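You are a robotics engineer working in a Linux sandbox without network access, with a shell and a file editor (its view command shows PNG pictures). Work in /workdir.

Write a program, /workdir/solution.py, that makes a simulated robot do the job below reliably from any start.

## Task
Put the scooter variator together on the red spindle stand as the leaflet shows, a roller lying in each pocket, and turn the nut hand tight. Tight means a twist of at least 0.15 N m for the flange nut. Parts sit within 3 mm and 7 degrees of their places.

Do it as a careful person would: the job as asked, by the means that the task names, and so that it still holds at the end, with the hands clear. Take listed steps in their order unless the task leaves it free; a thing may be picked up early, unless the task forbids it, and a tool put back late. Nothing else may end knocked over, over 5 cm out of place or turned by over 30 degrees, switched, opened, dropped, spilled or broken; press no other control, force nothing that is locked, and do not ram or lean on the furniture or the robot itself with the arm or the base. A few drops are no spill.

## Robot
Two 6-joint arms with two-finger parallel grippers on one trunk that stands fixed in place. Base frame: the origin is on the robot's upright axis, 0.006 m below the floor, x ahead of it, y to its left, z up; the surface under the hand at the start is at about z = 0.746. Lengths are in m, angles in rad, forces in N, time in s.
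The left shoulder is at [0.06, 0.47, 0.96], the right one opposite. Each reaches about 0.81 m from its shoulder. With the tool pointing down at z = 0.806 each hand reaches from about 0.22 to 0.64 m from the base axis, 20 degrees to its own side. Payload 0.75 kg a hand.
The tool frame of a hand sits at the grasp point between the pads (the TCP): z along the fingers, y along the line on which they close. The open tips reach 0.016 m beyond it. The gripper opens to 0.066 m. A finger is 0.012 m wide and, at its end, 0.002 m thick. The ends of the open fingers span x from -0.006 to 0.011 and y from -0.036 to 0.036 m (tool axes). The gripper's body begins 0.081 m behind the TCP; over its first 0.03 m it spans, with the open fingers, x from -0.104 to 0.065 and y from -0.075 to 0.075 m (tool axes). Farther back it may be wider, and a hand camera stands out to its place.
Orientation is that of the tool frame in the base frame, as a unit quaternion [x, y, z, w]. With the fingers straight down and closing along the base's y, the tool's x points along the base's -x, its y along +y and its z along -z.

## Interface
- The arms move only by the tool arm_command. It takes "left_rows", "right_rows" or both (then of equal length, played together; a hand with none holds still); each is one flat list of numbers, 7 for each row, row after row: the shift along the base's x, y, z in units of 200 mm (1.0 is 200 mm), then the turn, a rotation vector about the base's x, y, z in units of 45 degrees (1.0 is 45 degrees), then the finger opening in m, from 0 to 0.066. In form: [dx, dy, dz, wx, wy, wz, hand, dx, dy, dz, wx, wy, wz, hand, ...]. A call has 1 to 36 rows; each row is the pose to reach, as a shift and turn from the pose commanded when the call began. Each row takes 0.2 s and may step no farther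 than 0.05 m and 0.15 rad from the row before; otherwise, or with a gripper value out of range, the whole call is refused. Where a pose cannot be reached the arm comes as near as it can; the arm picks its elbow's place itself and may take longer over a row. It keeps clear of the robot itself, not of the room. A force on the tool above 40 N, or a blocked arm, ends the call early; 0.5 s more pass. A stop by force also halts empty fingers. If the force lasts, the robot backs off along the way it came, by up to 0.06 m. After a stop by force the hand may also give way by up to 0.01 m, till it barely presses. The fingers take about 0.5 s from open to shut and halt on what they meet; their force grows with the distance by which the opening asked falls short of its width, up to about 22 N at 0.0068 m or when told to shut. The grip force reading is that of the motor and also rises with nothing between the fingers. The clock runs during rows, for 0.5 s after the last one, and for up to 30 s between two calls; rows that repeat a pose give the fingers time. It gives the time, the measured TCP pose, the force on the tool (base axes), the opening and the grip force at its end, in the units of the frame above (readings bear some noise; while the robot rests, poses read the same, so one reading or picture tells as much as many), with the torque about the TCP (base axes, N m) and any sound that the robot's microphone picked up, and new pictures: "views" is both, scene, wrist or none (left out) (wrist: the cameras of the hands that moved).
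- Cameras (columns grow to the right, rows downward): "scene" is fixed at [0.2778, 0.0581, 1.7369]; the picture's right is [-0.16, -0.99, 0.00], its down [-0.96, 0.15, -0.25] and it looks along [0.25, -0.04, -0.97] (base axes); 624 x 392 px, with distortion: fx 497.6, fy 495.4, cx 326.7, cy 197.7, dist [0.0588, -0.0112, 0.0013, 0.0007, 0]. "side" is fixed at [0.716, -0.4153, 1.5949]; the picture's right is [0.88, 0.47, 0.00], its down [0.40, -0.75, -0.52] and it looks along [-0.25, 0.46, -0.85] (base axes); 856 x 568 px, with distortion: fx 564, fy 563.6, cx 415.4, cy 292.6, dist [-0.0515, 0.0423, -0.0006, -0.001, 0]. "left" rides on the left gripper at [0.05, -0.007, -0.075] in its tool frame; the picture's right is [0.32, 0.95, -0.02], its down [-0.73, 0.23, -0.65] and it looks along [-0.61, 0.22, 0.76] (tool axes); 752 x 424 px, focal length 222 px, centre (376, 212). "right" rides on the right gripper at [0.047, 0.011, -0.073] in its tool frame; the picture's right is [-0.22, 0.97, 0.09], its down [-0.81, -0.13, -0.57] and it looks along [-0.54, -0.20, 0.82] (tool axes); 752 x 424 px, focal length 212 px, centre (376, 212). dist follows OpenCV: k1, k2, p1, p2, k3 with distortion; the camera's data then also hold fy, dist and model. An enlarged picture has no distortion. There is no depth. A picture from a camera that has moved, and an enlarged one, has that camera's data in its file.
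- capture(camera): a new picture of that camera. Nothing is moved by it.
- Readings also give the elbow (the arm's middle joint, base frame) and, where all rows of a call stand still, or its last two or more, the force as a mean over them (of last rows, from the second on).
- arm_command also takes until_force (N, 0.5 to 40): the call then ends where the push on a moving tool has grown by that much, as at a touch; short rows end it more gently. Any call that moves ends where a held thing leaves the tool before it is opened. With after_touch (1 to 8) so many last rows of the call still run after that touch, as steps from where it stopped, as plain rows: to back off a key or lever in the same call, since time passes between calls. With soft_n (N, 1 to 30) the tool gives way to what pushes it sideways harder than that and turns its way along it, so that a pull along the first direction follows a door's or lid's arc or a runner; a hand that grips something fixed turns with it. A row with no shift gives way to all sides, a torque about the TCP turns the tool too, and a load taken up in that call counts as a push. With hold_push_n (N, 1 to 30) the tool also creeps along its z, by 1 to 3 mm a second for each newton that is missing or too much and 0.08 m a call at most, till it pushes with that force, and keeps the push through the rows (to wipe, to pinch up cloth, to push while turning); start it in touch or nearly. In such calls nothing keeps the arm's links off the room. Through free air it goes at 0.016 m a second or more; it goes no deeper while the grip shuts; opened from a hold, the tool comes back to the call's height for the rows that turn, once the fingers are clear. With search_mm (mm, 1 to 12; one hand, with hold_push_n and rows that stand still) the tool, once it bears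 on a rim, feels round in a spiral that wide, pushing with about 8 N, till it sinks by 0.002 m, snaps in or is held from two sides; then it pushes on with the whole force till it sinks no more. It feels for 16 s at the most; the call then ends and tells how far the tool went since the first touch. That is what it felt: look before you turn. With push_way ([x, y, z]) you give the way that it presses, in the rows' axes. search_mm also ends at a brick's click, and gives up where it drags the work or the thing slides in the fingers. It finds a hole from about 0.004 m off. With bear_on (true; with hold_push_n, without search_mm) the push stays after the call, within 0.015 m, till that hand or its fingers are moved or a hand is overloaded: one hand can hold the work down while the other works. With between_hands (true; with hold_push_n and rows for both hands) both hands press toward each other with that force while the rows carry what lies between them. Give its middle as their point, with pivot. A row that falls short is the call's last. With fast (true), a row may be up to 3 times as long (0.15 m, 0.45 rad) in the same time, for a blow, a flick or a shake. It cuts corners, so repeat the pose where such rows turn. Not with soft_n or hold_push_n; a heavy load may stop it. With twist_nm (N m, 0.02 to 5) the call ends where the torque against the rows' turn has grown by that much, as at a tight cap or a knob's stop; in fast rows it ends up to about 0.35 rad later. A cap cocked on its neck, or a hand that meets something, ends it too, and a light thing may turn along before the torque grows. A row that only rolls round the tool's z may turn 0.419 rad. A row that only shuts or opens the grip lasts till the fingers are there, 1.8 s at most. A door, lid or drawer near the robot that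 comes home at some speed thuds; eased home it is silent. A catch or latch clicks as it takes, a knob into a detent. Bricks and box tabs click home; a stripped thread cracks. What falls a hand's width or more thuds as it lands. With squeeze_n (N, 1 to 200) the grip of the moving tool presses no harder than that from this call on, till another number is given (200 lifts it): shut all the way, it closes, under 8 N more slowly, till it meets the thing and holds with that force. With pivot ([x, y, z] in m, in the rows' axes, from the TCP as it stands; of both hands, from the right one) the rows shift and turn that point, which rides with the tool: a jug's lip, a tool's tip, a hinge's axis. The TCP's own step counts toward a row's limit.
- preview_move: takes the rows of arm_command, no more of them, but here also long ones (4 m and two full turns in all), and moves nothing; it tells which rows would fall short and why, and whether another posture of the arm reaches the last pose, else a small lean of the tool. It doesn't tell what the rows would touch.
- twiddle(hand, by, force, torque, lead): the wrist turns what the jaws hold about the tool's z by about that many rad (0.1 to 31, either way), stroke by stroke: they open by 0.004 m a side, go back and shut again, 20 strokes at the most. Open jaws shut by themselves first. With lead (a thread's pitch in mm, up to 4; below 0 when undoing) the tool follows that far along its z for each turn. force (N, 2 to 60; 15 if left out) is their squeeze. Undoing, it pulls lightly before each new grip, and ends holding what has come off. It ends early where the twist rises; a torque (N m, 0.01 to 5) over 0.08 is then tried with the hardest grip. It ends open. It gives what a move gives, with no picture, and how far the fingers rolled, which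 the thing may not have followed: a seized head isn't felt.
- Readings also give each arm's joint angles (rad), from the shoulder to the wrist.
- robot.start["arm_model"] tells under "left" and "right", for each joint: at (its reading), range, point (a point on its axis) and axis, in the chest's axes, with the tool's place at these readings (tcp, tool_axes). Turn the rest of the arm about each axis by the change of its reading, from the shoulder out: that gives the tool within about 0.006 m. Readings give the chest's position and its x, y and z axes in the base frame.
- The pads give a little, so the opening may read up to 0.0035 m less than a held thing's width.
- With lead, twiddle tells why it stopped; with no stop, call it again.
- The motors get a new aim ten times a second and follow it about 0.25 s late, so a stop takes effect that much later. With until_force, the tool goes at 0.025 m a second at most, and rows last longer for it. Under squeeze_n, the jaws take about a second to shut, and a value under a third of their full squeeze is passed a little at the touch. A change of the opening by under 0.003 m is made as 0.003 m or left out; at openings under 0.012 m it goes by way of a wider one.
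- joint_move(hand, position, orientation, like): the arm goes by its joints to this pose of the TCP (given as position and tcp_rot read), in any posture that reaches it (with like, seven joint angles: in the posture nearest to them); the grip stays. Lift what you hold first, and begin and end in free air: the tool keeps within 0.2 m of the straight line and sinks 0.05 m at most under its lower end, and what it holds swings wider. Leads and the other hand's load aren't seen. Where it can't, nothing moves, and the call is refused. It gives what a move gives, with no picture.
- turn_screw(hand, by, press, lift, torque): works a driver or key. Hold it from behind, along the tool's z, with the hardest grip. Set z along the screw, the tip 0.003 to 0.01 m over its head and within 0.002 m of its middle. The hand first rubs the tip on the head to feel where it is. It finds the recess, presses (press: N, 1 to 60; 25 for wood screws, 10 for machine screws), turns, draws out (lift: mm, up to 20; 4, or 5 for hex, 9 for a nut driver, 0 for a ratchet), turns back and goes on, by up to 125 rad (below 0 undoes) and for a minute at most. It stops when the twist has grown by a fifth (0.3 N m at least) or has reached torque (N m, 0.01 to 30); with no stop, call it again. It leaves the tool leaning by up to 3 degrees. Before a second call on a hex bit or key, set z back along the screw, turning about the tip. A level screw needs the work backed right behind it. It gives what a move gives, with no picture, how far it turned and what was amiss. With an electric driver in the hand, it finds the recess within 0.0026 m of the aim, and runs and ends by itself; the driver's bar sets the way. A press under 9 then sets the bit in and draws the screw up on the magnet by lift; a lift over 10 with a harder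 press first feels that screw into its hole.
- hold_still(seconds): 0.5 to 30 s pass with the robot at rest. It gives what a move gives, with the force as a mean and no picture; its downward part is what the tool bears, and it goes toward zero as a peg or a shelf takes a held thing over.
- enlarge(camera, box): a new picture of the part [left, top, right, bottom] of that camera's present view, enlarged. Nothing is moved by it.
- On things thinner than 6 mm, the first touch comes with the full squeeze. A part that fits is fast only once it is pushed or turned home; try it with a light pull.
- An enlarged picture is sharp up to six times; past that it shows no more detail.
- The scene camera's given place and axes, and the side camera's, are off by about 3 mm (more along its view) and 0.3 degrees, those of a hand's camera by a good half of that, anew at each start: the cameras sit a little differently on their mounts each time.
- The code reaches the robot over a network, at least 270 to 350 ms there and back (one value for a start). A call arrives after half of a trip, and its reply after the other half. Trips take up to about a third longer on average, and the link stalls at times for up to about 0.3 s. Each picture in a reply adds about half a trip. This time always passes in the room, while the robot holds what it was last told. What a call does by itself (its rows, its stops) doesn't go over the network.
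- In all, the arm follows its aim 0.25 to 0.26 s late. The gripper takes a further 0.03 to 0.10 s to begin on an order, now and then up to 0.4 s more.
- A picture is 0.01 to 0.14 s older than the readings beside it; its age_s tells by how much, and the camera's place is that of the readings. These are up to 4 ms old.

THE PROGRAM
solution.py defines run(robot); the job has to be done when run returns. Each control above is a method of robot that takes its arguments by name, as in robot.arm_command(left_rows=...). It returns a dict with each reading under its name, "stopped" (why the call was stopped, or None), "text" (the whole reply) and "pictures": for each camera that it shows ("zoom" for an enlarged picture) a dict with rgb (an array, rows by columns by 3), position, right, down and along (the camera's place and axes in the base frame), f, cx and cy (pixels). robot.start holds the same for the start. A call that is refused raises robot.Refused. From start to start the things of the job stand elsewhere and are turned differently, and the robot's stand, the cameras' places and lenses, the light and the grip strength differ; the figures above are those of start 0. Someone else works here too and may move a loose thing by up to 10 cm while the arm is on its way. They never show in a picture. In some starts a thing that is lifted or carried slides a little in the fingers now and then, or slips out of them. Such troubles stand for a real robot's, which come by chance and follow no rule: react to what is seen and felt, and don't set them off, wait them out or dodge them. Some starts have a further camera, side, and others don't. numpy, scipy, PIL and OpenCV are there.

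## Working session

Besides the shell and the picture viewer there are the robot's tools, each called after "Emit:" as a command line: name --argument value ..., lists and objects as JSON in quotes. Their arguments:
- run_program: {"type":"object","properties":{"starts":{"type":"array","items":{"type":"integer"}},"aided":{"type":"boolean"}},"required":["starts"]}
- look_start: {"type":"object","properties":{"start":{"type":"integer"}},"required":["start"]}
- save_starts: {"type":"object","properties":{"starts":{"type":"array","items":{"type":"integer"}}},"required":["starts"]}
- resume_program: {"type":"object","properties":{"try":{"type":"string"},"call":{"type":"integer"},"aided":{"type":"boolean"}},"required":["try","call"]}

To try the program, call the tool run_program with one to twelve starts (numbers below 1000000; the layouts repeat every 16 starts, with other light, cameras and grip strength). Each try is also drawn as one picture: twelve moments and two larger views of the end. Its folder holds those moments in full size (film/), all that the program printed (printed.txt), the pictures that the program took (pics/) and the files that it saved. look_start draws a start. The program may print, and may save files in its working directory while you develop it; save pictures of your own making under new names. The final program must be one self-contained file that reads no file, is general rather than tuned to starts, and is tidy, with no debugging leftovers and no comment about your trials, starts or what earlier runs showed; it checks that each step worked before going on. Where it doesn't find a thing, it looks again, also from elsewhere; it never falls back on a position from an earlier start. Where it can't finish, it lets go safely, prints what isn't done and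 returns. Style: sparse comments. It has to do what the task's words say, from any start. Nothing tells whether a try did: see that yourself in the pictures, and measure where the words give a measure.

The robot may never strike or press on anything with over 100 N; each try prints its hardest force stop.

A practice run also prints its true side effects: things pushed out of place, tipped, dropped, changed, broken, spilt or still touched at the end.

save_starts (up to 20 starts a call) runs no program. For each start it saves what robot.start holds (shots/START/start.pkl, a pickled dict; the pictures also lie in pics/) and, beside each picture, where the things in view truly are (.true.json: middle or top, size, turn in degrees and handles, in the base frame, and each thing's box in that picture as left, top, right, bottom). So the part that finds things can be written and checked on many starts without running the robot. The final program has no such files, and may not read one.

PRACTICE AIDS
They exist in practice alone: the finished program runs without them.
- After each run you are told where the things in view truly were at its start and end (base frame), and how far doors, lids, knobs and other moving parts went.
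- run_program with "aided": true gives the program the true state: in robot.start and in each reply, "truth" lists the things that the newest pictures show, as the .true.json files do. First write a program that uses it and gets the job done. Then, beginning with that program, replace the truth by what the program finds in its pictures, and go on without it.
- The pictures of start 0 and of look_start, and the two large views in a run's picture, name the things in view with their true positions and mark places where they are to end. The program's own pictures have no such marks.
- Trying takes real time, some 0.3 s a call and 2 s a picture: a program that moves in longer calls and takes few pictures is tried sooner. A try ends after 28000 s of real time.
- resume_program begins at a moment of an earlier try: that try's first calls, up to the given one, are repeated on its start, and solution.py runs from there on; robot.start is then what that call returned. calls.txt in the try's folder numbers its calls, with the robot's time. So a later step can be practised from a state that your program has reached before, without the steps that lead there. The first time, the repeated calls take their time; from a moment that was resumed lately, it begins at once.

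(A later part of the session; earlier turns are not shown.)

```bash
cd /workdir && cat runs/013_start1/trace.txt | cut -c1-170 | head -130
```

```text
6 True [ 1.4  0.  -2.7 -0.6 -0.9 -0.7]
8 True [-0.7  1.6  1.7  0.1  1.   1. ]
10   locate stand 0.86 464 [506.4  25.8 733.6] d [ 4.4  3.8 -1.4] [ 0.7 -0.4  2.3] 0.1s
13   locate stand 0.85 401 [501.8  20.6 735.8] d [ 0.  -0.6  0.8] [-0. -0.  0.] 0.1s
13 drag -0.05046 15
20 haul 0 [-5.  -0.6  0. ] [ -9.1  -9.6   1.1  -6.5   1.6 -28.6] [21.6, -8.1, -3.9] 0.0133 31
21 haul 14.89 [-5.7 -1.3  0. ] [ -7.6  -8.4   1.6  -8.2  -1.5 -19.1] [20.1, -4.8, -3.5] 0.0133 31.1
22 haul 31.39 [-6.3 -2.   0. ] [ -2.7  -4.9   2.4 -14.8  -1.5 -13. ] [20.8, -6.5, -4.7] 0.0133 31.1
23 haul 53.17 [-6.5 -2.4  0. ] [  0.9  -0.7   4.3 -12.4  -5.5  -2.2] [19.7, -8.2, -6.4] 0.0133 30.9
24 haul 78.95 [-6.4 -2.5  0. ] [  2.3  -0.1   5.5 -12.1  -6.    4. ] [17.4, -6.3, -5.7] 0.0131 31.5
25 haul 106.2 [-6.3 -2.5  0. ] [  2.1  -0.6   6.3 -11.6  -7.    5.9] [17.0, -8.4, -8.7] 0.0131 31.2
26 haul 133.3 [-6.1 -2.5  0. ] [  2.2  -0.4   6.8 -12.7  -6.8   8. ] [15.5, -6.5, -6.9] 0.0131 30.6
27 haul 160.3 [-5.9 -2.6  0. ] [  5.5  -0.4   7.  -13.   -2.6   8.2] [13.8, -7.7, -9.6] 0.0131 31.4
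34   locate stand 0.88 381 [308.  -10.1 735.3] d [ 1.6 -7.5  0.4] [  0.    0.1 -10.9] 0.1s
34 drag 0.03344 0
42 haul 0 [3.8 3.2 0. ] [ -0.4  -1.6   0.5   1.1  -8.4 -11.1] [-1.0, -10.7, -4.3] 0.0131 31
49   locate stand 0.84 355 [321.8   1.8 735.1] d [ 0.8 -0.4  0. ] [0.  0.1 1.8] 0.1s
52   locate stand 0.86 305 [321.9   1.7 735.2] d [-0.  -0.1  0.1] [0.1 0.1 0. ] 0.1s
55   locate stand 0.85 374 [321.5   2.  735. ] d [-0.4  0.3 -0.2] [ 0.2  0.  -0. ] 0.1s
60   locate stand 0.88 357 [322.1   1.9 735.1] d [0.2 0.4 0.1] [ 0.1  0.  -0. ] 0.1s
64   locate stand 0.72 419 [320.7   2.2 735.2] d [-1.   0.6  0.1] [-0.3  0.  -0. ] 0.1s
68   locate stand 0.88 373 [321.9   1.4 735.1] d [ 0.2 -0.1  0. ] [ 0.   0.1 -0. ] 0.1s
72   locate stand 0.87 293 [329.5 -16.7 733.8] d [  7.8 -18.2  -1.3] [-3.2 -0.4  4.8] 0.1s
75   locate stand 0.87 328 [322.3   1.8 734.8] d [-0.5 -0.4 -0.3] [-0.3  0.5 -0. ] 0.1s
80   locate stand 0.86 332 [323.4   2.6 735.2] d [ 0.4 -0.   0.1] [-0.1 -0.2  0. ] 0.1s
84   locate stand 0.81 372 [323.8   2.7 734.9] d [ 0.5  0.1 -0.1] [ 0.3 -0.   0.1] 0.1s
88   locate stand 0.88 346 [323.5   2.4 735.2] d [-0.1  0.   0.2] [-0.1 -0.1 -0. ] 0.1s
90 cal 0.9565 [(array([-0.4,  0.2, -0.4,  1.4, -0. , -2.5]), array([-0.3,  1.9, -0.5]), array([-0.1, -0.1,  0.4,  0.7,  1.1,  0. ])), (array([-0.1, -0.1,  0.1,  1.8, -2.7
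 [0.3 0.2 0.2 0.5 0.3 0.1]
93   locate group 0.86 352 [323.6   2.2 735.1] d [ 0.  -0.2  0. ] [ 0.  0. -0.] 0.0s
93 ===== boss
93 grasp boss 0.1093 6 [ 0.5  1.   0.8 -0.   1.2 -0. ] 0.05007
97   locate boss 0.81 271 [586.9 181.9 744.1] d [ 1.9  0.9 -1.1] [0.2 0.1 6. ] 0.1s
97 grasp boss 0.1122 6.001 [ 0.5  1.1  0.8 -0.   1.2  0.1] 0.05018
99   locate boss 0.84 264 [586.9 181.7 744.5] d [ 0.  -0.2  0.4] [-0.1  0.   0.4] 0.1s
106 shut 22.1 22.96 31.4
108   locate boss 0.88 239 [585.6 182.4 779.8] d [ 0.1  0.3 -0.5] [-0.4  0.2  3.6] 0.1s
108 hold change [0.1 0.3 0.5] [ 0.1 -0.  -3.6]
112   locate group 0.79 297 [323.6   2.5 735.1] d [-0.1  0.3 -0. ] [ 0. -0. -0.] 0.0s
113   locate boss 0.88 239 [323.4   2.1 845. ] d [ 0. -0. -0.] [-0.  -0.  -2.7] 0.1s
113 hold change [-0.  0.  0.] [ 0.3 -0.   2.7]
120 entry [-0.4 -0.3 -0.4  0.5  7.1 -5.1] [-0.6, -1.3, -1.9]
122 entry [ 0.3  0.4  0.6 -2.5  2.   3.3] [-1.5, 3.7, 0.6]
123 lower 52 [ 0.4  0.4  1.5 -2.4  1.7 -0.9] [-0.2, -1.2, 2.9] 0.0221
124 lower 43.5 [ 0.2 -0.   1.7 -1.3  3.3 -0.6] [0.6, -0.6, 3.9] 0.0221
125 lower 35 [ 0.4 -0.4  1.1 -0.2  4.9 -0.3] [-1.1, 0.4, 2.2] 0.0221
126 lower 26.5 [-0.2 -0.2  1.7 -2.9  4.1  0.2] [-0.6, -0.6, 1.8] 0.0221
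127 lower 18 [ 0.4 -0.2  1.1 -0.   4.6  0.6] [-1.2, 0.8, 2.4] 0.0221
128 lower 9.5 [ 0.  -0.2  2.9 -1.9  0.9 -1.7] [-2.2, 3.3, 2.3] 0.0221
129 lower 1 [-0.4 -0.2  2.1  1.9  3.2 -1.3] [-1.3, 1.4, 2.0] 0.0221
130   locate boss 0.64 239 [323.3   2.4 762.1] d [ 0. -0.  0.] [-0.1 -0.1  2.5] 0.1s
130 hold change [-0.1  0.  -0. ] [-0.3 -0.1 -2.5]
130 before release [-0.2 -0.1  3.1  0.5  1.1 42.5]
137   locate group 0.82 349 [323.8   2.3 735.2] d [ 0.2 -0.2  0.1] [ 0. -0. -0.] 0.0s
138   locate boss 0.79 180 [323.8   2.4 759.6] d [  0.1   0.1 -52.1] [ 0.  -0.2  0. ] 0.1s
138 RESULT boss 0.7913 [0.1 0.1 0.5] [ 0.  -0.2  0. ]
138 ===== sheave
138 grasp sheave 0.01528 0 [ 0.4  0.4  2.  -0.   0.7  0.1] 0.05271
142   locate sheave 0.94 693 [417.3 323.8 742.7] d [1.4 2.7 0.1] [ 4.4 -0.5 -0.3] 0.4s
142 grasp sheave 0.0324 15.61 [ 0.5  0.3  2.2 -0.3  0.4  0.4] 0.05682
144   locate sheave 0.83 658 [417.  323.1 742.7] d [-0.4 -0.7 -0. ] [-0.1 -0.  -0. ] 0.1s
147 shut 30.4 30.99 31.1
149   locate sheave 0.79 451 [410.6 322.9 781.3] d [ 0.5 -0.3 -0.3] [ 0.1 -0.2 -0.1] 0.2s
149 hold change [-0.5 -0.1  0.4] [-0.1 -0.1  0.1]
153   locate sheave 0.81 451 [323.9   2.9 843.4] d [-0.  0.  0.] [0. 0. 0.] 0.2s
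153 hold change [ 0. -0. -0.] [ 0.  0. -0.]
159 entry [ 0.1 -0.4  0.4 -2.2  2.1  2.6] [-0.3, 0.9, -2.9]
160 entry [ 0.5  0.3  0.8  1.  -1.6  0.1] [-0.2, 0.4, -0.2]
161 lower 32 [-0.6  0.6 -0.8  3.7 -0.6 -1.4] [-1.5, 3.4, -1.6] 0.0304
162 lower 24.25 [-0.6  0.8 -0.2  3.7 -0.7 -1. ] [0.1, -0.5, 0.6] 0.0304
163 lower 16.5 [-0.7  0.5 -0.6  4.5  1.  -0.7] [-2.8, 5.7, 1.7] 0.0304
164 lower 8.75 [-0.6  0.4 -0.2  4.6  0.9 -0.3] [-2.2, 3.0, 0.5] 0.0304
165 lower 1 [-0.4 -0.1  0.7  2.1 -0.3  1.8] [0.0, -0.9, 1.5] 0.0304
166   locate sheave 0.71 453 [323.6   2.3 760.9] d [ 0.2 -0.   0. ] [-0.2 -0.3 -0.2] 0.1s
166 hold change [-0.2  0.1 -0. ] [-0.1 -0.4  0.2]
166 before release [-0.2 -0.   1.8 -1.8 -5.7 -2.1]
173   locate group 0.67 496 [323.6   2.4 735. ] d [-0.2  0.1 -0.2] [0. 0. 0.] 0.0s
174   locate sheave 0.84 672 [323.4   2.8 760.9] d [ -0.2   0.4 -31.4] [-0.  -0.1 -0.1] 0.1s
174 RESULT sheave 0.8413 [-0.2  0.4  2.1] [-0.  -0.1 -0.1]
179   locate group 0.84 1057 [323.4   2.5 735.2] d [-0.2  0.   0.2] [-0.1 -0.   0. ] 0.1s
179 ===== roller
179 grasp roller 0.05372 3.508e-15 [ 0.7  0.7  1.5 -0.   1.  -0.8] 0.03219
183   locate roller 0.83 207 [ 424.4 -145.6  754.8] d [3.4 1.4 0.8] [-0.7 -0.1  0.1] 0.1s
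183 grasp roller 0.05394 0.1398 [ 0.7  0.7  1.4 -0.   1.  -0.8] 0.03499
185   locate roller 0.84 207 [ 424.  -145.7  754.8] d [-0.4 -0.1  0. ] [ 0.3 -0.2 -0.1] 0.1s
188 shut 13 13.39 30.8
190   locate roller 0.91 94 [ 424.2 -144.5  794.7] d [-0.5 -0.5  0.1] [ 9.3 -1.1  0.1] 0.1s
190 hold change [ 0.5  0.4 -0.1] [ 0.1 -9.4 -0.1]
194   locate group 0.81 621 [323.8   2.6 734.9] d [ 0.4  0.1 -0.3] [-0.   0.1  0. ] 0.1s
195   locate roller 0.86 94 [302.9 -16.1 810.2] d [-0.   0.   0.1] [-8.5  9.6 -0. ] 0.1s
195 hold change [ 0.   0.  -0.1] [-0.  12.9  0. ]
197 entry [ 0.2 -0.5  0.3  1.2  5.5 -0.6] [-2.5, -5.7, 1.1]
198 lower 5 [ 0.3 -0.9 -1.2 -2.1 -2.2 -3.2] [1.1, 2.2, 2.8] 0.013
199   locate roller 0.88 94 [304.  -15.8 785.4] d [ 0.  -0.  -0.1] [ 2.3 -2.5 -0. ] 0.0s
199 hold change [ 0.  -0.   0.1] [-0.1 -3.4  0. ]
199 before release [  0.2  -0.9   3.5  37.6 -45.4  -3.4]
206   locate group 0.61 1061 [323.5   1.5 735. ] d [-0.3 -1.1  0.1] [-0.5  0.1 -0.4] 0.1s
207   locate roller 0.83 205 [305.9 -15.8 788.4] d [ 2.5 -0.4  6.2] [1.4 1.3 4.5] 0.1s
207 RESULT roller 0.8318 [ 2.5 -0.4  6.2] [1.4 1.3 4.5]
207 ===== roller
207 grasp roller 0.08186 3.508e-15 [ 0.7  0.6  1.7 -0.   0.9 -1. ] 0.0295
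211   locate roller 0.83 207 [ 415.4 -199.9  754.7] d [3.4 1.1 0.7] [ 1.5 -0.2  0.7] 0.1s
211 grasp roller 0.08257 0.188 [ 0.7  0.6  1.7 -0.   0.9 -1. ] 0.02656
213   locate roller 0.84 208 [ 415.6 -199.9  754.7] d [ 0.2 -0.   0.1] [-1.9 -0.  -0.1] 0.1s
217 shut 13 13.39 31.4
219   locate roller 0.92 104 [ 415.9 -199.7  796. ] d [-0.5 -0.  -0.2] [-12.1  -0.   -0.1] 0.1s
219 hold change [0.  0.5 0.2] [ 0.1 12.1  0. ]
223   locate group 0.53 736 [323.4   1.5 735.2] d [-0.1 -0.   0.2] [0.6 0.1 0.5] 0.1s
224   locate roller 0.85 104 [329.8 -24.7 810.9] d [-0.  -0.   0.1] [0.9 0.3 0.1] 0.1s
224 hold change [ 0.   0.  -0.1] [-0.1 -0.9 -0.1]
227 entry [-0.2 -0.5  0.6 -0.6  7.9  1.8] [1.2, 0.0, -1.0]
228 lower 5 [ 1.1  0.6  4.1  5.6  2.9 -0.5] [-0.1, -0.6, 8.3] 0.013
229   locate roller 0.87 104 [329.9 -23.5 791. ] d [ 0.  -0.  -0.1] [-8.9 -1.9 -0.1] 0.1s
229 hold change [ 0.  -0.   0.1] [0.  9.1 0.2]
229 before release [   0.8    0.8    8.8 -149.3  -30.1   -3.9]
236   locate group 0.66 1195 [324.2   1.1 734.9] d [ 0.8 -0.3 -0.2] [-0.7 -0.6 -4.1] 0.1s
237   locate roller 0.57 172 [327.2 -21.9 781.2] d [-0.3  2.4 -1.2] [-0.2  1.2  0.6] 0.0s
237 RESULT roller 0.5655 [-0.3  2.4 -1.2] [-0.2  1.2  0.6]
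237 ===== roller
237 grasp roller 0.103 3.508e-15 [ 0.6  0.8  1.2 -0.   1.1 -0.7] 0.01149
241   locate roller 0.70 205 [ 497.8 -187.6  759.6] d [2.8 0.4 5.6] [-5.5 -0.8 -1.4] 0.1s
241 grasp roller 0.1021 3.035 [ 0.6  0.8  1.3 -0.1  1.1 -0.6] 0.01236
243   locate roller 0.71 208 [ 499.2 -186.5  754.3] d [ 1.4  1.1 -5.3] [1.3 1.  0.9] 0.1s
248 shut 13 13.39 31.2
250   locate roller 0.90 108 [ 499.6 -187.3  793.8] d [ 0.7 -0.8  0.5] [-10.8   6.9  -0.9] 0.1s
250 hold change [ 0.5 -1.  -0.5] [-1.5 12.8  0.3]
254   locate group 0.62 732 [323.6   1.2 734.4] d [-0.6  0.1 -0.5] [0.5 0.5 0.1] 0.1s
255   locate roller 0.83 110 [297.4  13.9 809.6] d [-0.1  0.1  0.1] [-2.1 -5.   0.1] 0.1s
255 hold change [ 0.   0.  -0.1] [-0.  -5.4  0.2]
257 entry [ 0.3 -0.2  1.2 -1.   1.9 -2.7] [-0.7, -2.2, -2.3]
```

```bash
cd /workdir && ls -la . src exp && wc -l src/*.py exp/dbg.py exp/main1.py && cat src/a_geom.py src/b_shape.py
```

```text
.:
total 120
drwxr-xr-x  8 agent agent  4096 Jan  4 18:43 .
drwxr-xr-x 22 root  root   4096 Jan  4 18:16 ..
drwxr-xr-x  2 agent agent  4096 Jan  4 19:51 exp
-rw-r--r--  1 agent agent   608 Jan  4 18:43 mont.py
drwxr-xr-x  2 agent agent  4096 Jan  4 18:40 pics
drwxr-xr-x 23 agent agent  4096 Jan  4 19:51 runs
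drwxr-xr-x 32 agent agent  4096 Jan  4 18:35 shots
-rw-r--r--  1 agent agent 52070 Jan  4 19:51 solution.py
drwxr-xr-x  2 agent agent  4096 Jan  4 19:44 src
drwxr-xr-x  3 agent agent  4096 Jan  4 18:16 start0
-rw-r--r--  1 agent agent  1010 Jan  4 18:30 survey.py
-rw-r--r--  1 agent agent 24224 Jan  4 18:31 survey.txt
-rw-r--r--  1 agent agent  1087 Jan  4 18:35 survey2.py

exp:
total 119052
drwxr-xr-x 2 agent agent     4096 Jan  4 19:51 .
drwxr-xr-x 8 agent agent     4096 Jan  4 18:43 ..
-rw-r--r-- 1 agent agent      674 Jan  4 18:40 a1.py
-rw-r--r-- 1 agent agent     3406 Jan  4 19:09 arm1.py
-rw-r--r-- 1 agent agent     2655 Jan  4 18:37 base0.py
-rw-r--r-- 1 agent agent     1206 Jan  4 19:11 c1.py
-rw-r--r-- 1 agent agent     1395 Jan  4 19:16 c2.py
-rw-r--r-- 1 agent agent      869 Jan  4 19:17 c3.py
-rw-r--r-- 1 agent agent     1531 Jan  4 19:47 c4.py
-rw-r--r-- 1 agent agent  4180607 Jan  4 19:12 cal1.pkl
-rw-r--r-- 1 agent agent  4180602 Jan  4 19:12 cal12.pkl
-rw-r--r-- 1 agent agent  4180602 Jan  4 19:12 cal19.pkl
-rw-r--r-- 1 agent agent  4180595 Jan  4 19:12 cal8.pkl
-rw-r--r-- 1 agent agent     2119 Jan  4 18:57 d1.py
-rw-r--r-- 1 agent agent     2394 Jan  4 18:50 d2.py
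-rw-r--r-- 1 agent agent      640 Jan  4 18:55 d3.py
-rw-r--r-- 1 agent agent      920 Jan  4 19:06 d4.py
-rw-r--r-- 1 agent agent     2926 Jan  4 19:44 dbg.py
-rw-r--r-- 1 agent agent     4005 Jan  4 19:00 dims.py
-rw-r--r-- 1 agent agent      873 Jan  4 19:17 f0.py
-rw-r--r-- 1 agent agent     1481 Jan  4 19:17 f1.py
-rw-r--r-- 1 agent agent     2814 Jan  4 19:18 f2.py
-rw-r--r-- 1 agent agent 22973429 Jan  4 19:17 fingers.pkl
-rw-r--r-- 1 agent agent     1027 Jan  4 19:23 h1.py
-rw-r--r-- 1 agent agent      586 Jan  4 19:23 h2.py
-rw-r--r-- 1 agent agent      912 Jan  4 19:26 h3.py
-rw-r--r-- 1 agent agent     1089 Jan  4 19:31 h4.py
-rw-r--r-- 1 agent agent      885 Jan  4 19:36 h5.py
-rw-r--r-- 1 agent agent      884 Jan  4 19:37 h6.py
-rw-r--r-- 1 agent agent     1085 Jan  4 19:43 h7.py
-rw-r--r-- 1 agent agent     1270 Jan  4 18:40 kin.py
-rw-r--r-- 1 agent agent     1430 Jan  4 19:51 main1.py
-rw-r--r-- 1 agent agent  8205838 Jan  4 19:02 obs_boss.pkl
-rw-r--r-- 1 agent agent  8205838 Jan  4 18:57 obs_nut.pkl
-rw-r--r-- 1 agent agent 24617181 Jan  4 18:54 obs_piece.pkl
-rw-r--r-- 1 agent agent  8205838 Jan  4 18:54 obs_plate.pkl
-rw-r--r-- 1 agent agent  8205838 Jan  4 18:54 obs_roller.pkl
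-rw-r--r-- 1 agent agent  8205838 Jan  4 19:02 obs_sheave.pkl
-rw-r--r-- 1 agent agent  8205838 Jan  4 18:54 obs_spacer.pkl
-rw-r--r-- 1 agent agent  8205838 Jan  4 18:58 obs_stand.pkl
-rw-r--r-- 1 agent agent     1778 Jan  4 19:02 par.json
-rw-r--r-- 1 agent agent      126 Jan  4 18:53 scales.json
-rw-r--r-- 1 agent agent      840 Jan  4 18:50 sizes.py
-rw-r--r-- 1 agent agent     1071 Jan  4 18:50 viz.py

src:
total 68
drwxr-xr-x 2 agent agent  4096 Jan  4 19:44 .
drwxr-xr-x 8 agent agent  4096 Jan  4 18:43 ..
-rw-r--r-- 1 agent agent  1675 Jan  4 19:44 a_geom.py
-rw-r--r-- 1 agent agent  5583 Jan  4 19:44 b_shape.py
-rw-r--r-- 1 agent agent  4154 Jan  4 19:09 c_parts.py
-rw-r--r-- 1 agent agent  9979 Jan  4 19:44 d_vision.py
-rw-r--r-- 1 agent agent 11209 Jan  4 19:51 e_arm.py
-rw-r--r-- 1 agent agent 15114 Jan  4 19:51 h_job.py
   81 src/a_geom.py
  117 src/b_shape.py
  102 src/c_parts.py
  215 src/d_vision.py
  242 src/e_arm.py
  302 src/h_job.py
   58 exp/dbg.py
   28 exp/main1.py
 1145 total
"""Builds the scooter variator on its stand, guided by edge models fitted to the cameras' pictures."""
import cv2
import numpy as np
from scipy.optimize import least_squares
from scipy.spatial import ConvexHull
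from scipy.spatial.transform import Rotation

MM = 1e-3
DEG = np.pi / 180
EX, EY, EZ = np.eye(3)


# ---------------------------------------------------------------- geometry

def unit(v):
    return v / np.maximum(np.linalg.norm(v, axis=-1, keepdims=True), 1e-12)


def norm(v):
    return float(np.linalg.norm(v))


def rot(v):
    return cv2.Rodrigues(np.array(v, float))[0]


def rotvec(R):
    return Rotation.from_matrix(R).as_rotvec()


def pose(R=None, p=(0, 0, 0)):
    T = np.eye(4)
    if R is not None:
        T[:3, :3] = R
    T[:3, 3] = p
    return T


def inv(T):
    return pose(T[:3, :3].T, -T[:3, :3].T @ T[:3, 3])


def apply(T, X):
    return np.asarray(X) @ T[:3, :3].T + T[:3, 3]


def shifted(T, d):
    return pose(T[:3, :3], T[:3, 3] + d)


def moved(T, step):
    return pose(rot(step[3:6]) @ T[:3, :3], T[:3, 3] + step[:3])


def gap(A, B):
    """The step (shift, turn) that takes pose A to pose B."""
    return np.r_[B[:3, 3] - A[:3, 3], rotvec(B[:3, :3] @ A[:3, :3].T)]


def spun(angle, z=0.0):
    return pose(rot(EZ * angle), EZ * z)


def angle_between(a, b):
    return float(np.arctan2(norm(np.cross(a, b)), np.dot(a, b)))


def turn_onto(a, b):
    return rot(unit(np.cross(a, b)) * angle_between(a, b))


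def heading(v):
    return float(np.arctan2(v[1], v[0]))


def toward(angle):
    return np.array([np.cos(angle), np.sin(angle), 0.0])


def wrap(a, period=2 * np.pi):
    return (a + period / 2) % period - period / 2


# ---------------------------------------------------------------- edge models

class Shape:
    """A rigid thing as sampled edges and as bodies that hide edges. Built in mm, kept in m."""

    def __init__(self, scale, spacing):
        self.k, self.spacing = scale * MM, spacing
        self.points, self.tangents = np.zeros((0, 3)), np.zeros((0, 3))
        self.lathes, self.limbs, self.hulls = [], [], []

    def add(self, points, tangents):
        self.points = np.vstack([self.points, points * self.k])
        self.tangents = np.vstack([self.tangents, tangents])
        self.centre = (self.points.min(0) + self.points.max(0)) / 2
        self.radius = float(np.linalg.norm(self.points - self.centre, axis=1).max())

    def line(self, corners, R=np.eye(3)):
        corners = np.array(corners, float) @ R.T
        for a, b in zip(corners, corners[1:]):
            n = max(1, round(norm(b - a) / self.spacing))
            self.add(a + np.outer((np.arange(n) + 0.5) / n, b - a), np.tile(unit(b - a), (n, 1)))

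    def circle(self, r, z, keep=None):
        a = np.linspace(0, 2 * np.pi, max(36, round(2 * np.pi * r / self.spacing)), endpoint=False)
        points = np.c_[r * np.cos(a), r * np.sin(a), np.full(len(a), z)]
        kept = keep(points) if keep else slice(None)
        self.add(points[kept], np.c_[-np.sin(a), np.cos(a), 0 * a][kept])

    def lathe(self, profile, smooth=(), keep=None):
        """A body turned from a counter-clockwise (r, z) outline; corners listed in smooth show no edge."""
        p = np.array(profile, float)
        side = unit(np.roll(p, -1, 0) - p)
        inward = np.c_[-side[:, 1], side[:, 0]]
        core = p + 0.1 * unit(inward + np.roll(inward, 1, 0))
        self.lathes.append((np.c_[core, np.roll(core, -1, 0)], keep))
        for i, ((r, z), (r1, z1)) in enumerate(zip(p, np.roll(p, -1, 0))):
            if r > 0 and i not in smooth:
                self.circle(r, z, keep)
            if r == r1 and z1 - z > 4:
                n = max(3, round((z1 - z) / min(self.spacing, 2)))
                self.limbs += [(r * self.k, (z + (z1 - z) * (j + 0.5) / n) * self.k) for j in range(n)]

    def solid(self, corners, R=np.eye(3), grow=-0.1):
        planes = np.unique(ConvexHull(np.array(corners, float) @ R.T).equations.round(7), axis=0)
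        self.hulls.append(planes - [0, 0, 0, grow])

    def box(self, xs, ys, zs, R=np.eye(3), grow=-0.1):
        self.solid([(x, y, z) for x in xs for y in ys for z in zs], R, grow)

    def hides(self, X, eye):
        """Which of the points X this shape hides from the eye (both in its own frame)."""
        X, D = X / self.k, (eye - X) / self.k
        hidden = np.zeros(len(X), bool)
        with np.errstate(all='ignore'):
            for planes in self.hulls:
                height, rate = X @ planes[:, :3].T + planes[:, 3], D @ planes[:, :3].T
                t = -height / rate
                first = np.where(rate < 0, t, 0).max(1)
                hidden |= np.maximum(first, 0) < np.minimum(np.where(rate >= 0, t, 1).min(1), 1)
            xx, xd, dd = [(a[:, :2] * b[:, :2]).sum(1)[:, None] for a, b in ((X, X), (X, D), (D, D))]
            for cones, keep in self.lathes:
                r0, z0, r1, z1 = cones.T
                dz = np.where(np.abs(z1 - z0) < 0.01, 0.01, z1 - z0)
                u0, u1 = (X[:, 2:] - z0) / dz, D[:, 2:] / dz
                m0, m1 = r0 + (r1 - r0) * u0, (r1 - r0) * u1
                a, b, c = dd - m1 * m1, xd - m0 * m1, xx - m0 * m0
                root = np.sqrt(b * b - a * c)
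                for t in ((-b - root) / a, (-b + root) / a):
                    u = u0 + u1 * t
                    i, j = np.nonzero((t > 0) & (t < 1) & (u >= 0) & (u <= 1))
                    hidden[i[keep(X[i] + D[i] * t[i, j, None])] if keep else i] = True
        return hidden

    def edges(self, eye):
        """Points and tangents of the edges and outlines that show from the eye (own frame)."""
        X, D = self.points, self.tangents
        away = np.hypot(eye[0], eye[1])
        limbs = np.array([limb for limb in self.limbs if 1.1 * limb[0] < away])
        if len(limbs):
            r, z = limbs.T
            for sign in (-1, 1):
                a = heading(eye) + sign * np.arccos(r / away)
                X = np.vstack([X, np.c_[r * np.cos(a), r * np.sin(a), z]])
                D = np.vstack([D, np.tile(EZ, (len(r), 1))])
        shown = ~self.hides(X, eye) & (np.abs((unit(eye - X) * D).sum(1)) < 0.97)
        return X[shown], D[shown]

    def distance(self, X):
        """A lower bound of how far the points keep from this shape's solids."""
        return min((X / self.k @ planes[:, :3].T + planes[:, 3]).max(1).min() for planes in self.hulls) * self.k


class Group:
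    """Several shapes, each with its pose, seen as one."""

    def __init__(self, members):
        self.members = members
        shape, T = members[0]
        self.centre, self.radius = apply(T, shape.centre), shape.radius

    def hides(self, X, eye, but=None):
        hidden = np.zeros(len(X), bool)
        for i, (shape, T) in enumerate(self.members):
            if i != but:
                hidden[~hidden] = shape.hides(apply(inv(T), X[~hidden]), apply(inv(T), eye))
        return hidden

    def edges(self, eye):
        found = []
        for i, (shape, T) in enumerate(self.members):
            X, D = shape.edges(apply(inv(T), eye))
            X, D = apply(T, X), D @ T[:3, :3].T
            shown = ~self.hides(X, eye, i)
            found.append((X[shown], D[shown]))
        return tuple(map(np.vstack, zip(*found)))
```

```bash
cd /workdir && cat src/c_parts.py src/d_vision.py
```

```text
# ---------------------------------------------------------------- the parts (drawing sizes, mm)

NOMINAL_SCALE = 0.96
MIRROR = np.diag([1.0, -1, 1])


def stand_shape(scale):
    s = Shape(scale, 3)
    s.lathe([(0, 17.3), (18, 17.3), (18, 25), (7, 25), (7, 79.8), (5.9, 80.3), (5.9, 94.1), (5, 96), (0, 96)],
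            smooth=(5,))
    s.box((-62.5, 62.5), (-62.5, 62.5), (4.4, 15.8))
    for k in range(4):
        for z in (4.4, 15.8):
            s.line([(62.5, -58, z), (62.5, 58, z)], rot(EZ * k * 90 * DEG))
    return s


def bush_shape(scale, outer, inner, height, outer_bevel, inner_bevel):
    s = Shape(scale, 1.3)
    a, b = outer_bevel, inner_bevel
    s.lathe([(inner + b, 0), (outer - a, 0), (outer, a), (outer, height - a), (outer - a, height),
             (inner + b, height), (inner, height - b), (inner, b)])
    return s


def sheave_shape(scale):
    """One of its ribs stands on the x axis."""
    s = Shape(scale, 2.5)
    s.lathe([(12.1, 0), (16.2, 0), (54, 8.1), (54, 11.2), (50.9, 11.2), (50.9, 32), (47.3, 32), (47.3, 11),
             (16.2, 11), (16.21, 30), (12.1, 30)], smooth=(7, 8))
    for k in range(6):
        R = rot(EZ * (30 + 60 * k) * DEG)
        for half in (R, R @ MIRROR):
            for y in (7.43, 10.57):
                s.line([(20, y, 23), (44, y, 23)], half)
            s.solid([(x, y, z) for x in (15, 46) for y, z in ((7.43, 9), (7.43, 23), (9, 24.6), (10.57, 23),
                                                              (10.57, 9))], half)
        s.line([(46.9, -6, 25), (46.9, 6, 25)], R)
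    s.spacing = 1.5
    for k in range(3):
        R = rot(EZ * 120 * k * DEG)
        for y in (-1.55, 1.55):
            s.line([(38.95, y, 22), (38.95, y, 44.55), (47.9, y, 44.55), (47.9, y, 32)], R)
        s.solid([(x, y, z) for x in (38.95, 47.9) for y, z in ((-1.55, 9), (-1.55, 44.55), (0, 47), (1.55, 44.55),
                                                               (1.55, 9))], R)
    return s


def roller_shape(scale):
    s = Shape(scale, 1.0)
    s.lathe([(2.15, -7), (6.8, -7), (8.4, -7), (9, -6.4), (9, 6.4), (8.4, 7), (6.8, 7), (2.15, 7)])
    return s


def plate_shape(scale):
    """One of its notches lies on the x axis."""
    def beside_notch(P):
        a, r = wrap(np.arctan2(P[:, 1], P[:, 0]), 120 * DEG), np.hypot(P[:, 0], P[:, 1])
        return (np.abs(r * np.sin(a)) > 6.55) | (r * np.cos(a) < 33.75)

    s = Shape(scale, 1.8)
    s.lathe([(7.08, 0), (44.5, 0), (44.5, 2.5), (13, 2.5), (13, 15.5), (12.5, 16), (7.08, 16)], keep=beside_notch)
    for k in range(3):
        for z in (0, 2.5):
            s.line([(44, -6.44, z), (33.85, -6.44, z), (33.85, 6.44, z), (44, 6.44, z)], rot(EZ * 120 * k * DEG))
    return s


def piece_shape(scale):
    """Its slot opens along x."""
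    s = Shape(scale, 0.8)
    for half in (np.eye(3), MIRROR):
        s.line([(-6, 0, 16), (-6, 9.5, 16), (5, 9.5, 16), (5, 1.8, 16), (-1.95, 1.8, 16), (-1.95, 0, 16)], half)
        for x in (-6, 5):
            s.line([(x, 9.5, 16), (x, 9.5, 8), (x, 6, 8), (x, 6, 1)], half)
        s.line([(-6, 9.5, 8), (5, 9.5, 8)], half)
        s.line([(-6, 6, 1), (5, 6, 1)], half)
        s.line([(5, 1.8, 16), (5, 1.8, 1)], half)
        s.line([(-6, 0, 0), (-6, 5, 0)], half)
        s.box((-6, 5), (1.8, 9.5), (8, 16), half)
        s.box((-6, 5), (1.8, 6), (0, 16), half)
    s.box((-6, -1.95), (-6, 6), (0, 16))
    return s


def nut_shape(scale):
    """One of its flats faces along x."""
    s = Shape(scale, 1.0)
    s.lathe([(6.32, 0), (12.5, 0), (12.5, 1.45), (9.3, 1.45), (9.2, 11.5), (6.32, 11.5)], smooth=(3, 4))
    for k in range(6):
        R = rot(EZ * 60 * k * DEG)
        s.line([(9.53, -5.5, 11.5), (9.53, 5.5, 11.5), (9.53, 5.5, 1.5), (9.53, -5.5, 1.5)], R)
        s.box((6.6, 9.53), (-5.5, 5.5), (0, 11.5), R)
    return s


def part_shapes(scale):
    return {'stand': stand_shape(scale), 'boss': bush_shape(scale, 12, 7.15, 35, 1, 1), 'sheave': sheave_shape(scale),
            'roller': roller_shape(scale), 'plate': plate_shape(scale), 'piece': piece_shape(scale),
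            'spacer': bush_shape(scale, 13, 7.11, 9, 0.42, 0.82), 'nut': nut_shape(scale)}


# ---------------------------------------------------------------- pictures

ROUGH = (12, 10, 8, 8, 6)
FINE = (5, 4, 3, 3, 2, 2, 1.5, 1.5, 1.5)


class View:
    """A pinhole picture; its camera pose T may be given in any frame."""

    BINS = 12

    def __init__(self, picture, T=None):
        self.rgb = np.ascontiguousarray(picture['rgb'])
        self.h, self.w = self.rgb.shape[:2]
        self.f, self.c = picture['f'], np.array([picture['cx'], picture['cy']]) - 0.5
        self.T = camera_pose(picture) if T is None else T
        self.blockers = []
        self._tensor, self._maps = None, {}

    @property
    def eye(self):
        return self.T[:3, 3]

    def project(self, X):
        Y = (np.asarray(X) - self.eye) @ self.T[:3, :3]
        return self.f * Y[..., :2] / np.maximum(Y[..., 2:], 1e-4) + self.c

    def depth(self, X):
        return (np.asarray(X) - self.eye) @ self.T[:3, 2]

    def ray(self, uv):
        return self.T[:3, :3] @ np.r_[(np.asarray(uv) - self.c) / self.f, 1]

    def on_level(self, uv, z):
        ray = self.ray(uv)
        return self.eye + ray * (z - self.eye[2]) / ray[2]

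    def inside(self, uv, margin=3):
        return (uv.min(-1) > margin) & (uv[..., 0] < self.w - 1 - margin) & (uv[..., 1] < self.h - 1 - margin)

    def clear(self, X):
        free = self.depth(X) > 0.01
        for shape, T in self.blockers:
            free[free] = ~shape.hides(apply(inv(T), X[free]), apply(inv(T), self.eye))
        return free

    def shown(self, shape, T, margin=3):
        X, D = shape.edges(apply(inv(T), self.eye))
        W = apply(T, X)
        ok = self.inside(self.project(W), margin)
        ok[ok] = self.clear(W[ok])
        return X[ok], D[ok]

    def outline(self, X, D, T):
        W = apply(T, X)
        uv = self.project(W)
        t = unit(self.project(W + 1e-5 * D @ T[:3, :3].T) - uv)
        return W, uv, np.c_[-t[:, 1], t[:, 0]]

    @property
    def tensor(self):
        """Colour structure tensor, in units of the faintest edge that stands out of the grain."""
        if self._tensor is None:
            img = cv2.GaussianBlur(np.sqrt(self.rgb.astype(np.float32) + 8), (0, 0), 1.0)
            gx, gy = cv2.Scharr(img, -1, 1, 0, scale=1 / 32), cv2.Scharr(img, -1, 0, 1, scale=1 / 32)
            total = np.ones((1, 3), np.float32)
            J = cv2.merge([cv2.transform(a * b, total) for a, b in ((gx, gx), (gx, gy), (gy, gy))])
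            grain = np.sqrt(np.median(J[::4, ::4, 0] + J[::4, ::4, 2]))
            self._tensor = J / np.float32(np.hypot(2.2 * grain, 0.07) ** 2)
        return self._tensor

    def nearest_edges(self, uv, normal, spread):
        """For each point, the offset along its normal to the likeliest edge, and how clear that edge is."""
        reach = int(2.5 * spread) + 2
        steps = np.arange(-reach, reach + 1, dtype=np.float32)
        n = normal.astype(np.float32)
        nx, ny = n[:, :1], n[:, 1:]
        at = uv.astype(np.float32)
        J = cv2.remap(self.tensor, at[:, :1] + nx * steps, at[:, 1:] + ny * steps, cv2.INTER_LINEAR)
        across = J[..., 0] * nx * nx + 2 * J[..., 1] * nx * ny + J[..., 2] * ny * ny
        along = J[..., 0] + J[..., 2] - across
        r = np.sqrt(np.maximum(across, 0))
        before, mid, after = r[:, :-2], r[:, 1:-1], r[:, 2:]
        peak = (mid > before) & (mid >= after) & (mid > 0.7) & (across > 4 * along)[:, 1:-1]
        offset = steps[1:-1] + peak * (after - before) / np.maximum(2 * (2 * mid - before - after), 1e-6)
        clarity = peak * mid * mid / (mid * mid + 1)
        best = np.argmax(clarity * mid ** 0.2 * np.exp(-0.5 * (offset / spread) ** 2), axis=1)
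        rows = np.arange(len(uv))
        return offset[rows, best], clarity[rows, best]

    def edge_maps(self, cell):
        """Per edge direction, a map (one value for each cell of pixels) of nearness to such an edge."""
        if cell not in self._maps:
            a, b, c = cv2.split(self.tensor)
            size = np.sqrt(cv2.magnitude(a - c, 2 * b))
            y, x = np.nonzero(size[1:-1, 1:-1] > 0.9)
            y, x = y + 1, x + 1
            angle, s = 0.5 * np.arctan2(2 * b[y, x], a[y, x] - c[y, x]), size[y, x]
            dx, dy = np.rint(np.cos(angle)).astype(int), np.rint(np.sin(angle)).astype(int)
            ridge = (s >= size[y + dy, x + dx]) & (s >= size[y - dy, x - dx])
            y, x, angle, s = y[ridge], x[ridge], angle[ridge], s[ridge]
            maps = np.zeros((self.BINS, self.h // cell + 1, self.w // cell + 1), np.float32)
            where = angle / np.pi * self.BINS
            for step in (-1, 0, 1):
                k = np.rint(where).astype(int) + step
                value = s * s / (s * s + 2) * np.clip(1.75 - 1.25 * np.abs(k - where), 0, 1)
                np.maximum.at(maps, (k % self.BINS, y // cell, x // cell), value)
            for m in maps:
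                near = cv2.dilate(m, np.ones((3, 3), np.uint8))
                m[:] = np.maximum(m, np.maximum(0.75 * near, 0.3 * cv2.dilate(near, np.ones((3, 3), np.uint8))))
            self._maps[cell] = maps - 0.5 * maps.mean(0)
        return self._maps[cell]

    def slide(self, uv, normal, reach, cell):
        """How well an outline matches at each shift of up to reach cells."""
        maps = self.edge_maps(cell)
        bins = np.rint(np.arctan2(normal[:, 1], normal[:, 0]) / np.pi * self.BINS).astype(int) % self.BINS
        size = 2 * reach + 1
        total = np.zeros((size, size), np.float32)
        H, W = maps.shape[1:]
        for k, (x, y) in zip(bins.tolist(), (np.floor((uv + 0.5) / cell).astype(int) - reach).tolist()):
            x0, y0, x1, y1 = max(x, 0), max(y, 0), min(x + size, W), min(y + size, H)
            if x0 < x1 and y0 < y1:
                total[y0 - y:y1 - y, x0 - x:x1 - x] += maps[k, y0:y1, x0:x1]
        return total / max(len(uv), 1)

    def colours(self, X):
        uv = self.project(X)
        ok = self.inside(uv)
        ok[ok] = self.clear(X[ok])
        x, y = np.rint(uv[ok]).astype(int).T
        return self.rgb[y, x].astype(float)


def camera_pose(picture):
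    axes = np.array([picture['right'], picture['down'], picture['along']], float).T
    return pose(Rotation.from_matrix(axes).as_matrix(), picture['position'])


def enlarge(robot, camera, whole, centre, radius):
    """The enlarged picture round a ball, for a camera whose whole view is given."""
    half = np.clip(radius * whole.f / max(whole.depth(centre), 0.02), whole.h / 12, whole.h / 2)
    half = np.array([half * whole.w / whole.h, half])
    middle = np.clip(whole.project(centre), half, [whole.w, whole.h] - half)
    return robot.enlarge(camera=camera, box=np.rint([*(middle - half), *(middle + half)]).astype(int).tolist())['pictures']['zoom']


def search(view, shape, guesses, reach, count=3):
    """The best matches as (score, pose) when each guessed pose is slid across the picture by up to reach."""
    found = []
    for T in guesses:
        centre = apply(T, shape.centre)
        depth = view.depth(centre)
        if depth < 0.02:
            continue
        px = view.f / depth
        cell = int(np.clip(round(shape.radius * px / 28), 2, 5))
        X, D = view.shown(shape, T, -reach * px)
        if len(X) < 12:
            continue
        pick = np.linspace(0, len(X) - 1, min(len(X), 160)).astype(int)
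        _, uv, normal = view.outline(X[pick], D[pick], T)
        cells = int(min(reach * px, view.w) / cell) + 1
        score = view.slide(uv, normal, cells, cell)
        for _ in range(count):
            y, x = np.unravel_index(np.argmax(score), score.shape)
            ray = view.ray(view.project(centre) + (np.array([x, y]) - cells) * cell)
            found.append((float(score[y, x]), shifted(T, view.eye + ray * depth - centre)))
            score[max(y - 2, 0):y + 3, max(x - 2, 0):x + 3] = -1
    return sorted(found, key=lambda item: -item[0])


class Fit:
    def __init__(self, T, score=0.0, count=0, info=None):
        self.T, self.score, self.count, self.info = T, score, count, info


def stiffness(shift, turn, R=np.eye(3)):
    """Information matrix of a pose known to these spreads along and about the axes R."""
    B = np.kron(np.eye(2), R)
    return B @ np.diag(1 / np.r_[np.broadcast_to(shift, 3), np.broadcast_to(turn, 3)] ** 2) @ B.T


def edge_terms(view, X, D, T, spread):
    """Rows (Jacobian, offset, weight, agreement) that pull the model's edges onto the picture's."""
    W, uv, normal = view.outline(X, D, T)
    offset, clarity = view.nearest_edges(uv, normal, spread)
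    slope = np.c_[normal * view.f, -((uv - view.c) * normal).sum(1)] / view.depth(W)[:, None]
    slope = slope @ view.T[:3, :3].T
    weight = clarity / (1 + (offset / (0.6 * spread)) ** 2) ** 2
    return np.c_[slope, np.cross(W - T[:3, 3], slope)], offset, weight, clarity * np.exp(-0.5 * (offset / 1.2) ** 2)


def refine(views, shape, T, prior, about=None, spreads=FINE):
    """Fits the pose to the edges in the views, tied to the pose about by the information matrix prior."""
    about = T if about is None else about
    for i, spread in enumerate(spreads):
        if i % 5 == 0:
            seen = [(view, *view.shown(shape, T)) for view in views]
            seen = [item for item in seen if len(item[1]) >= 8]
            if not seen:
                return Fit(T)
        J, offset, weight, agree = map(np.concatenate, zip(*(edge_terms(*item, T, spread) for item in seen)))
        weight = weight / (0.8 * spread) ** 2
        info = J.T @ (J * weight[:, None])
        T = moved(T, np.linalg.solve(info + prior, J.T @ (weight * offset) + prior @ gap(T, about)))
    return Fit(T, float(agree.mean()), len(agree), info)


def locate(view, shape, guesses, reach, prior, tries=4):
    """The best fit within reach of any of the guessed poses."""
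    fits = [refine([view], shape, T, prior, T, ROUGH + FINE) for _, T in search(view, shape, guesses, reach, 2)[:tries]]
    return max(fits, key=lambda fit: fit.score, default=Fit(guesses[0]))
```

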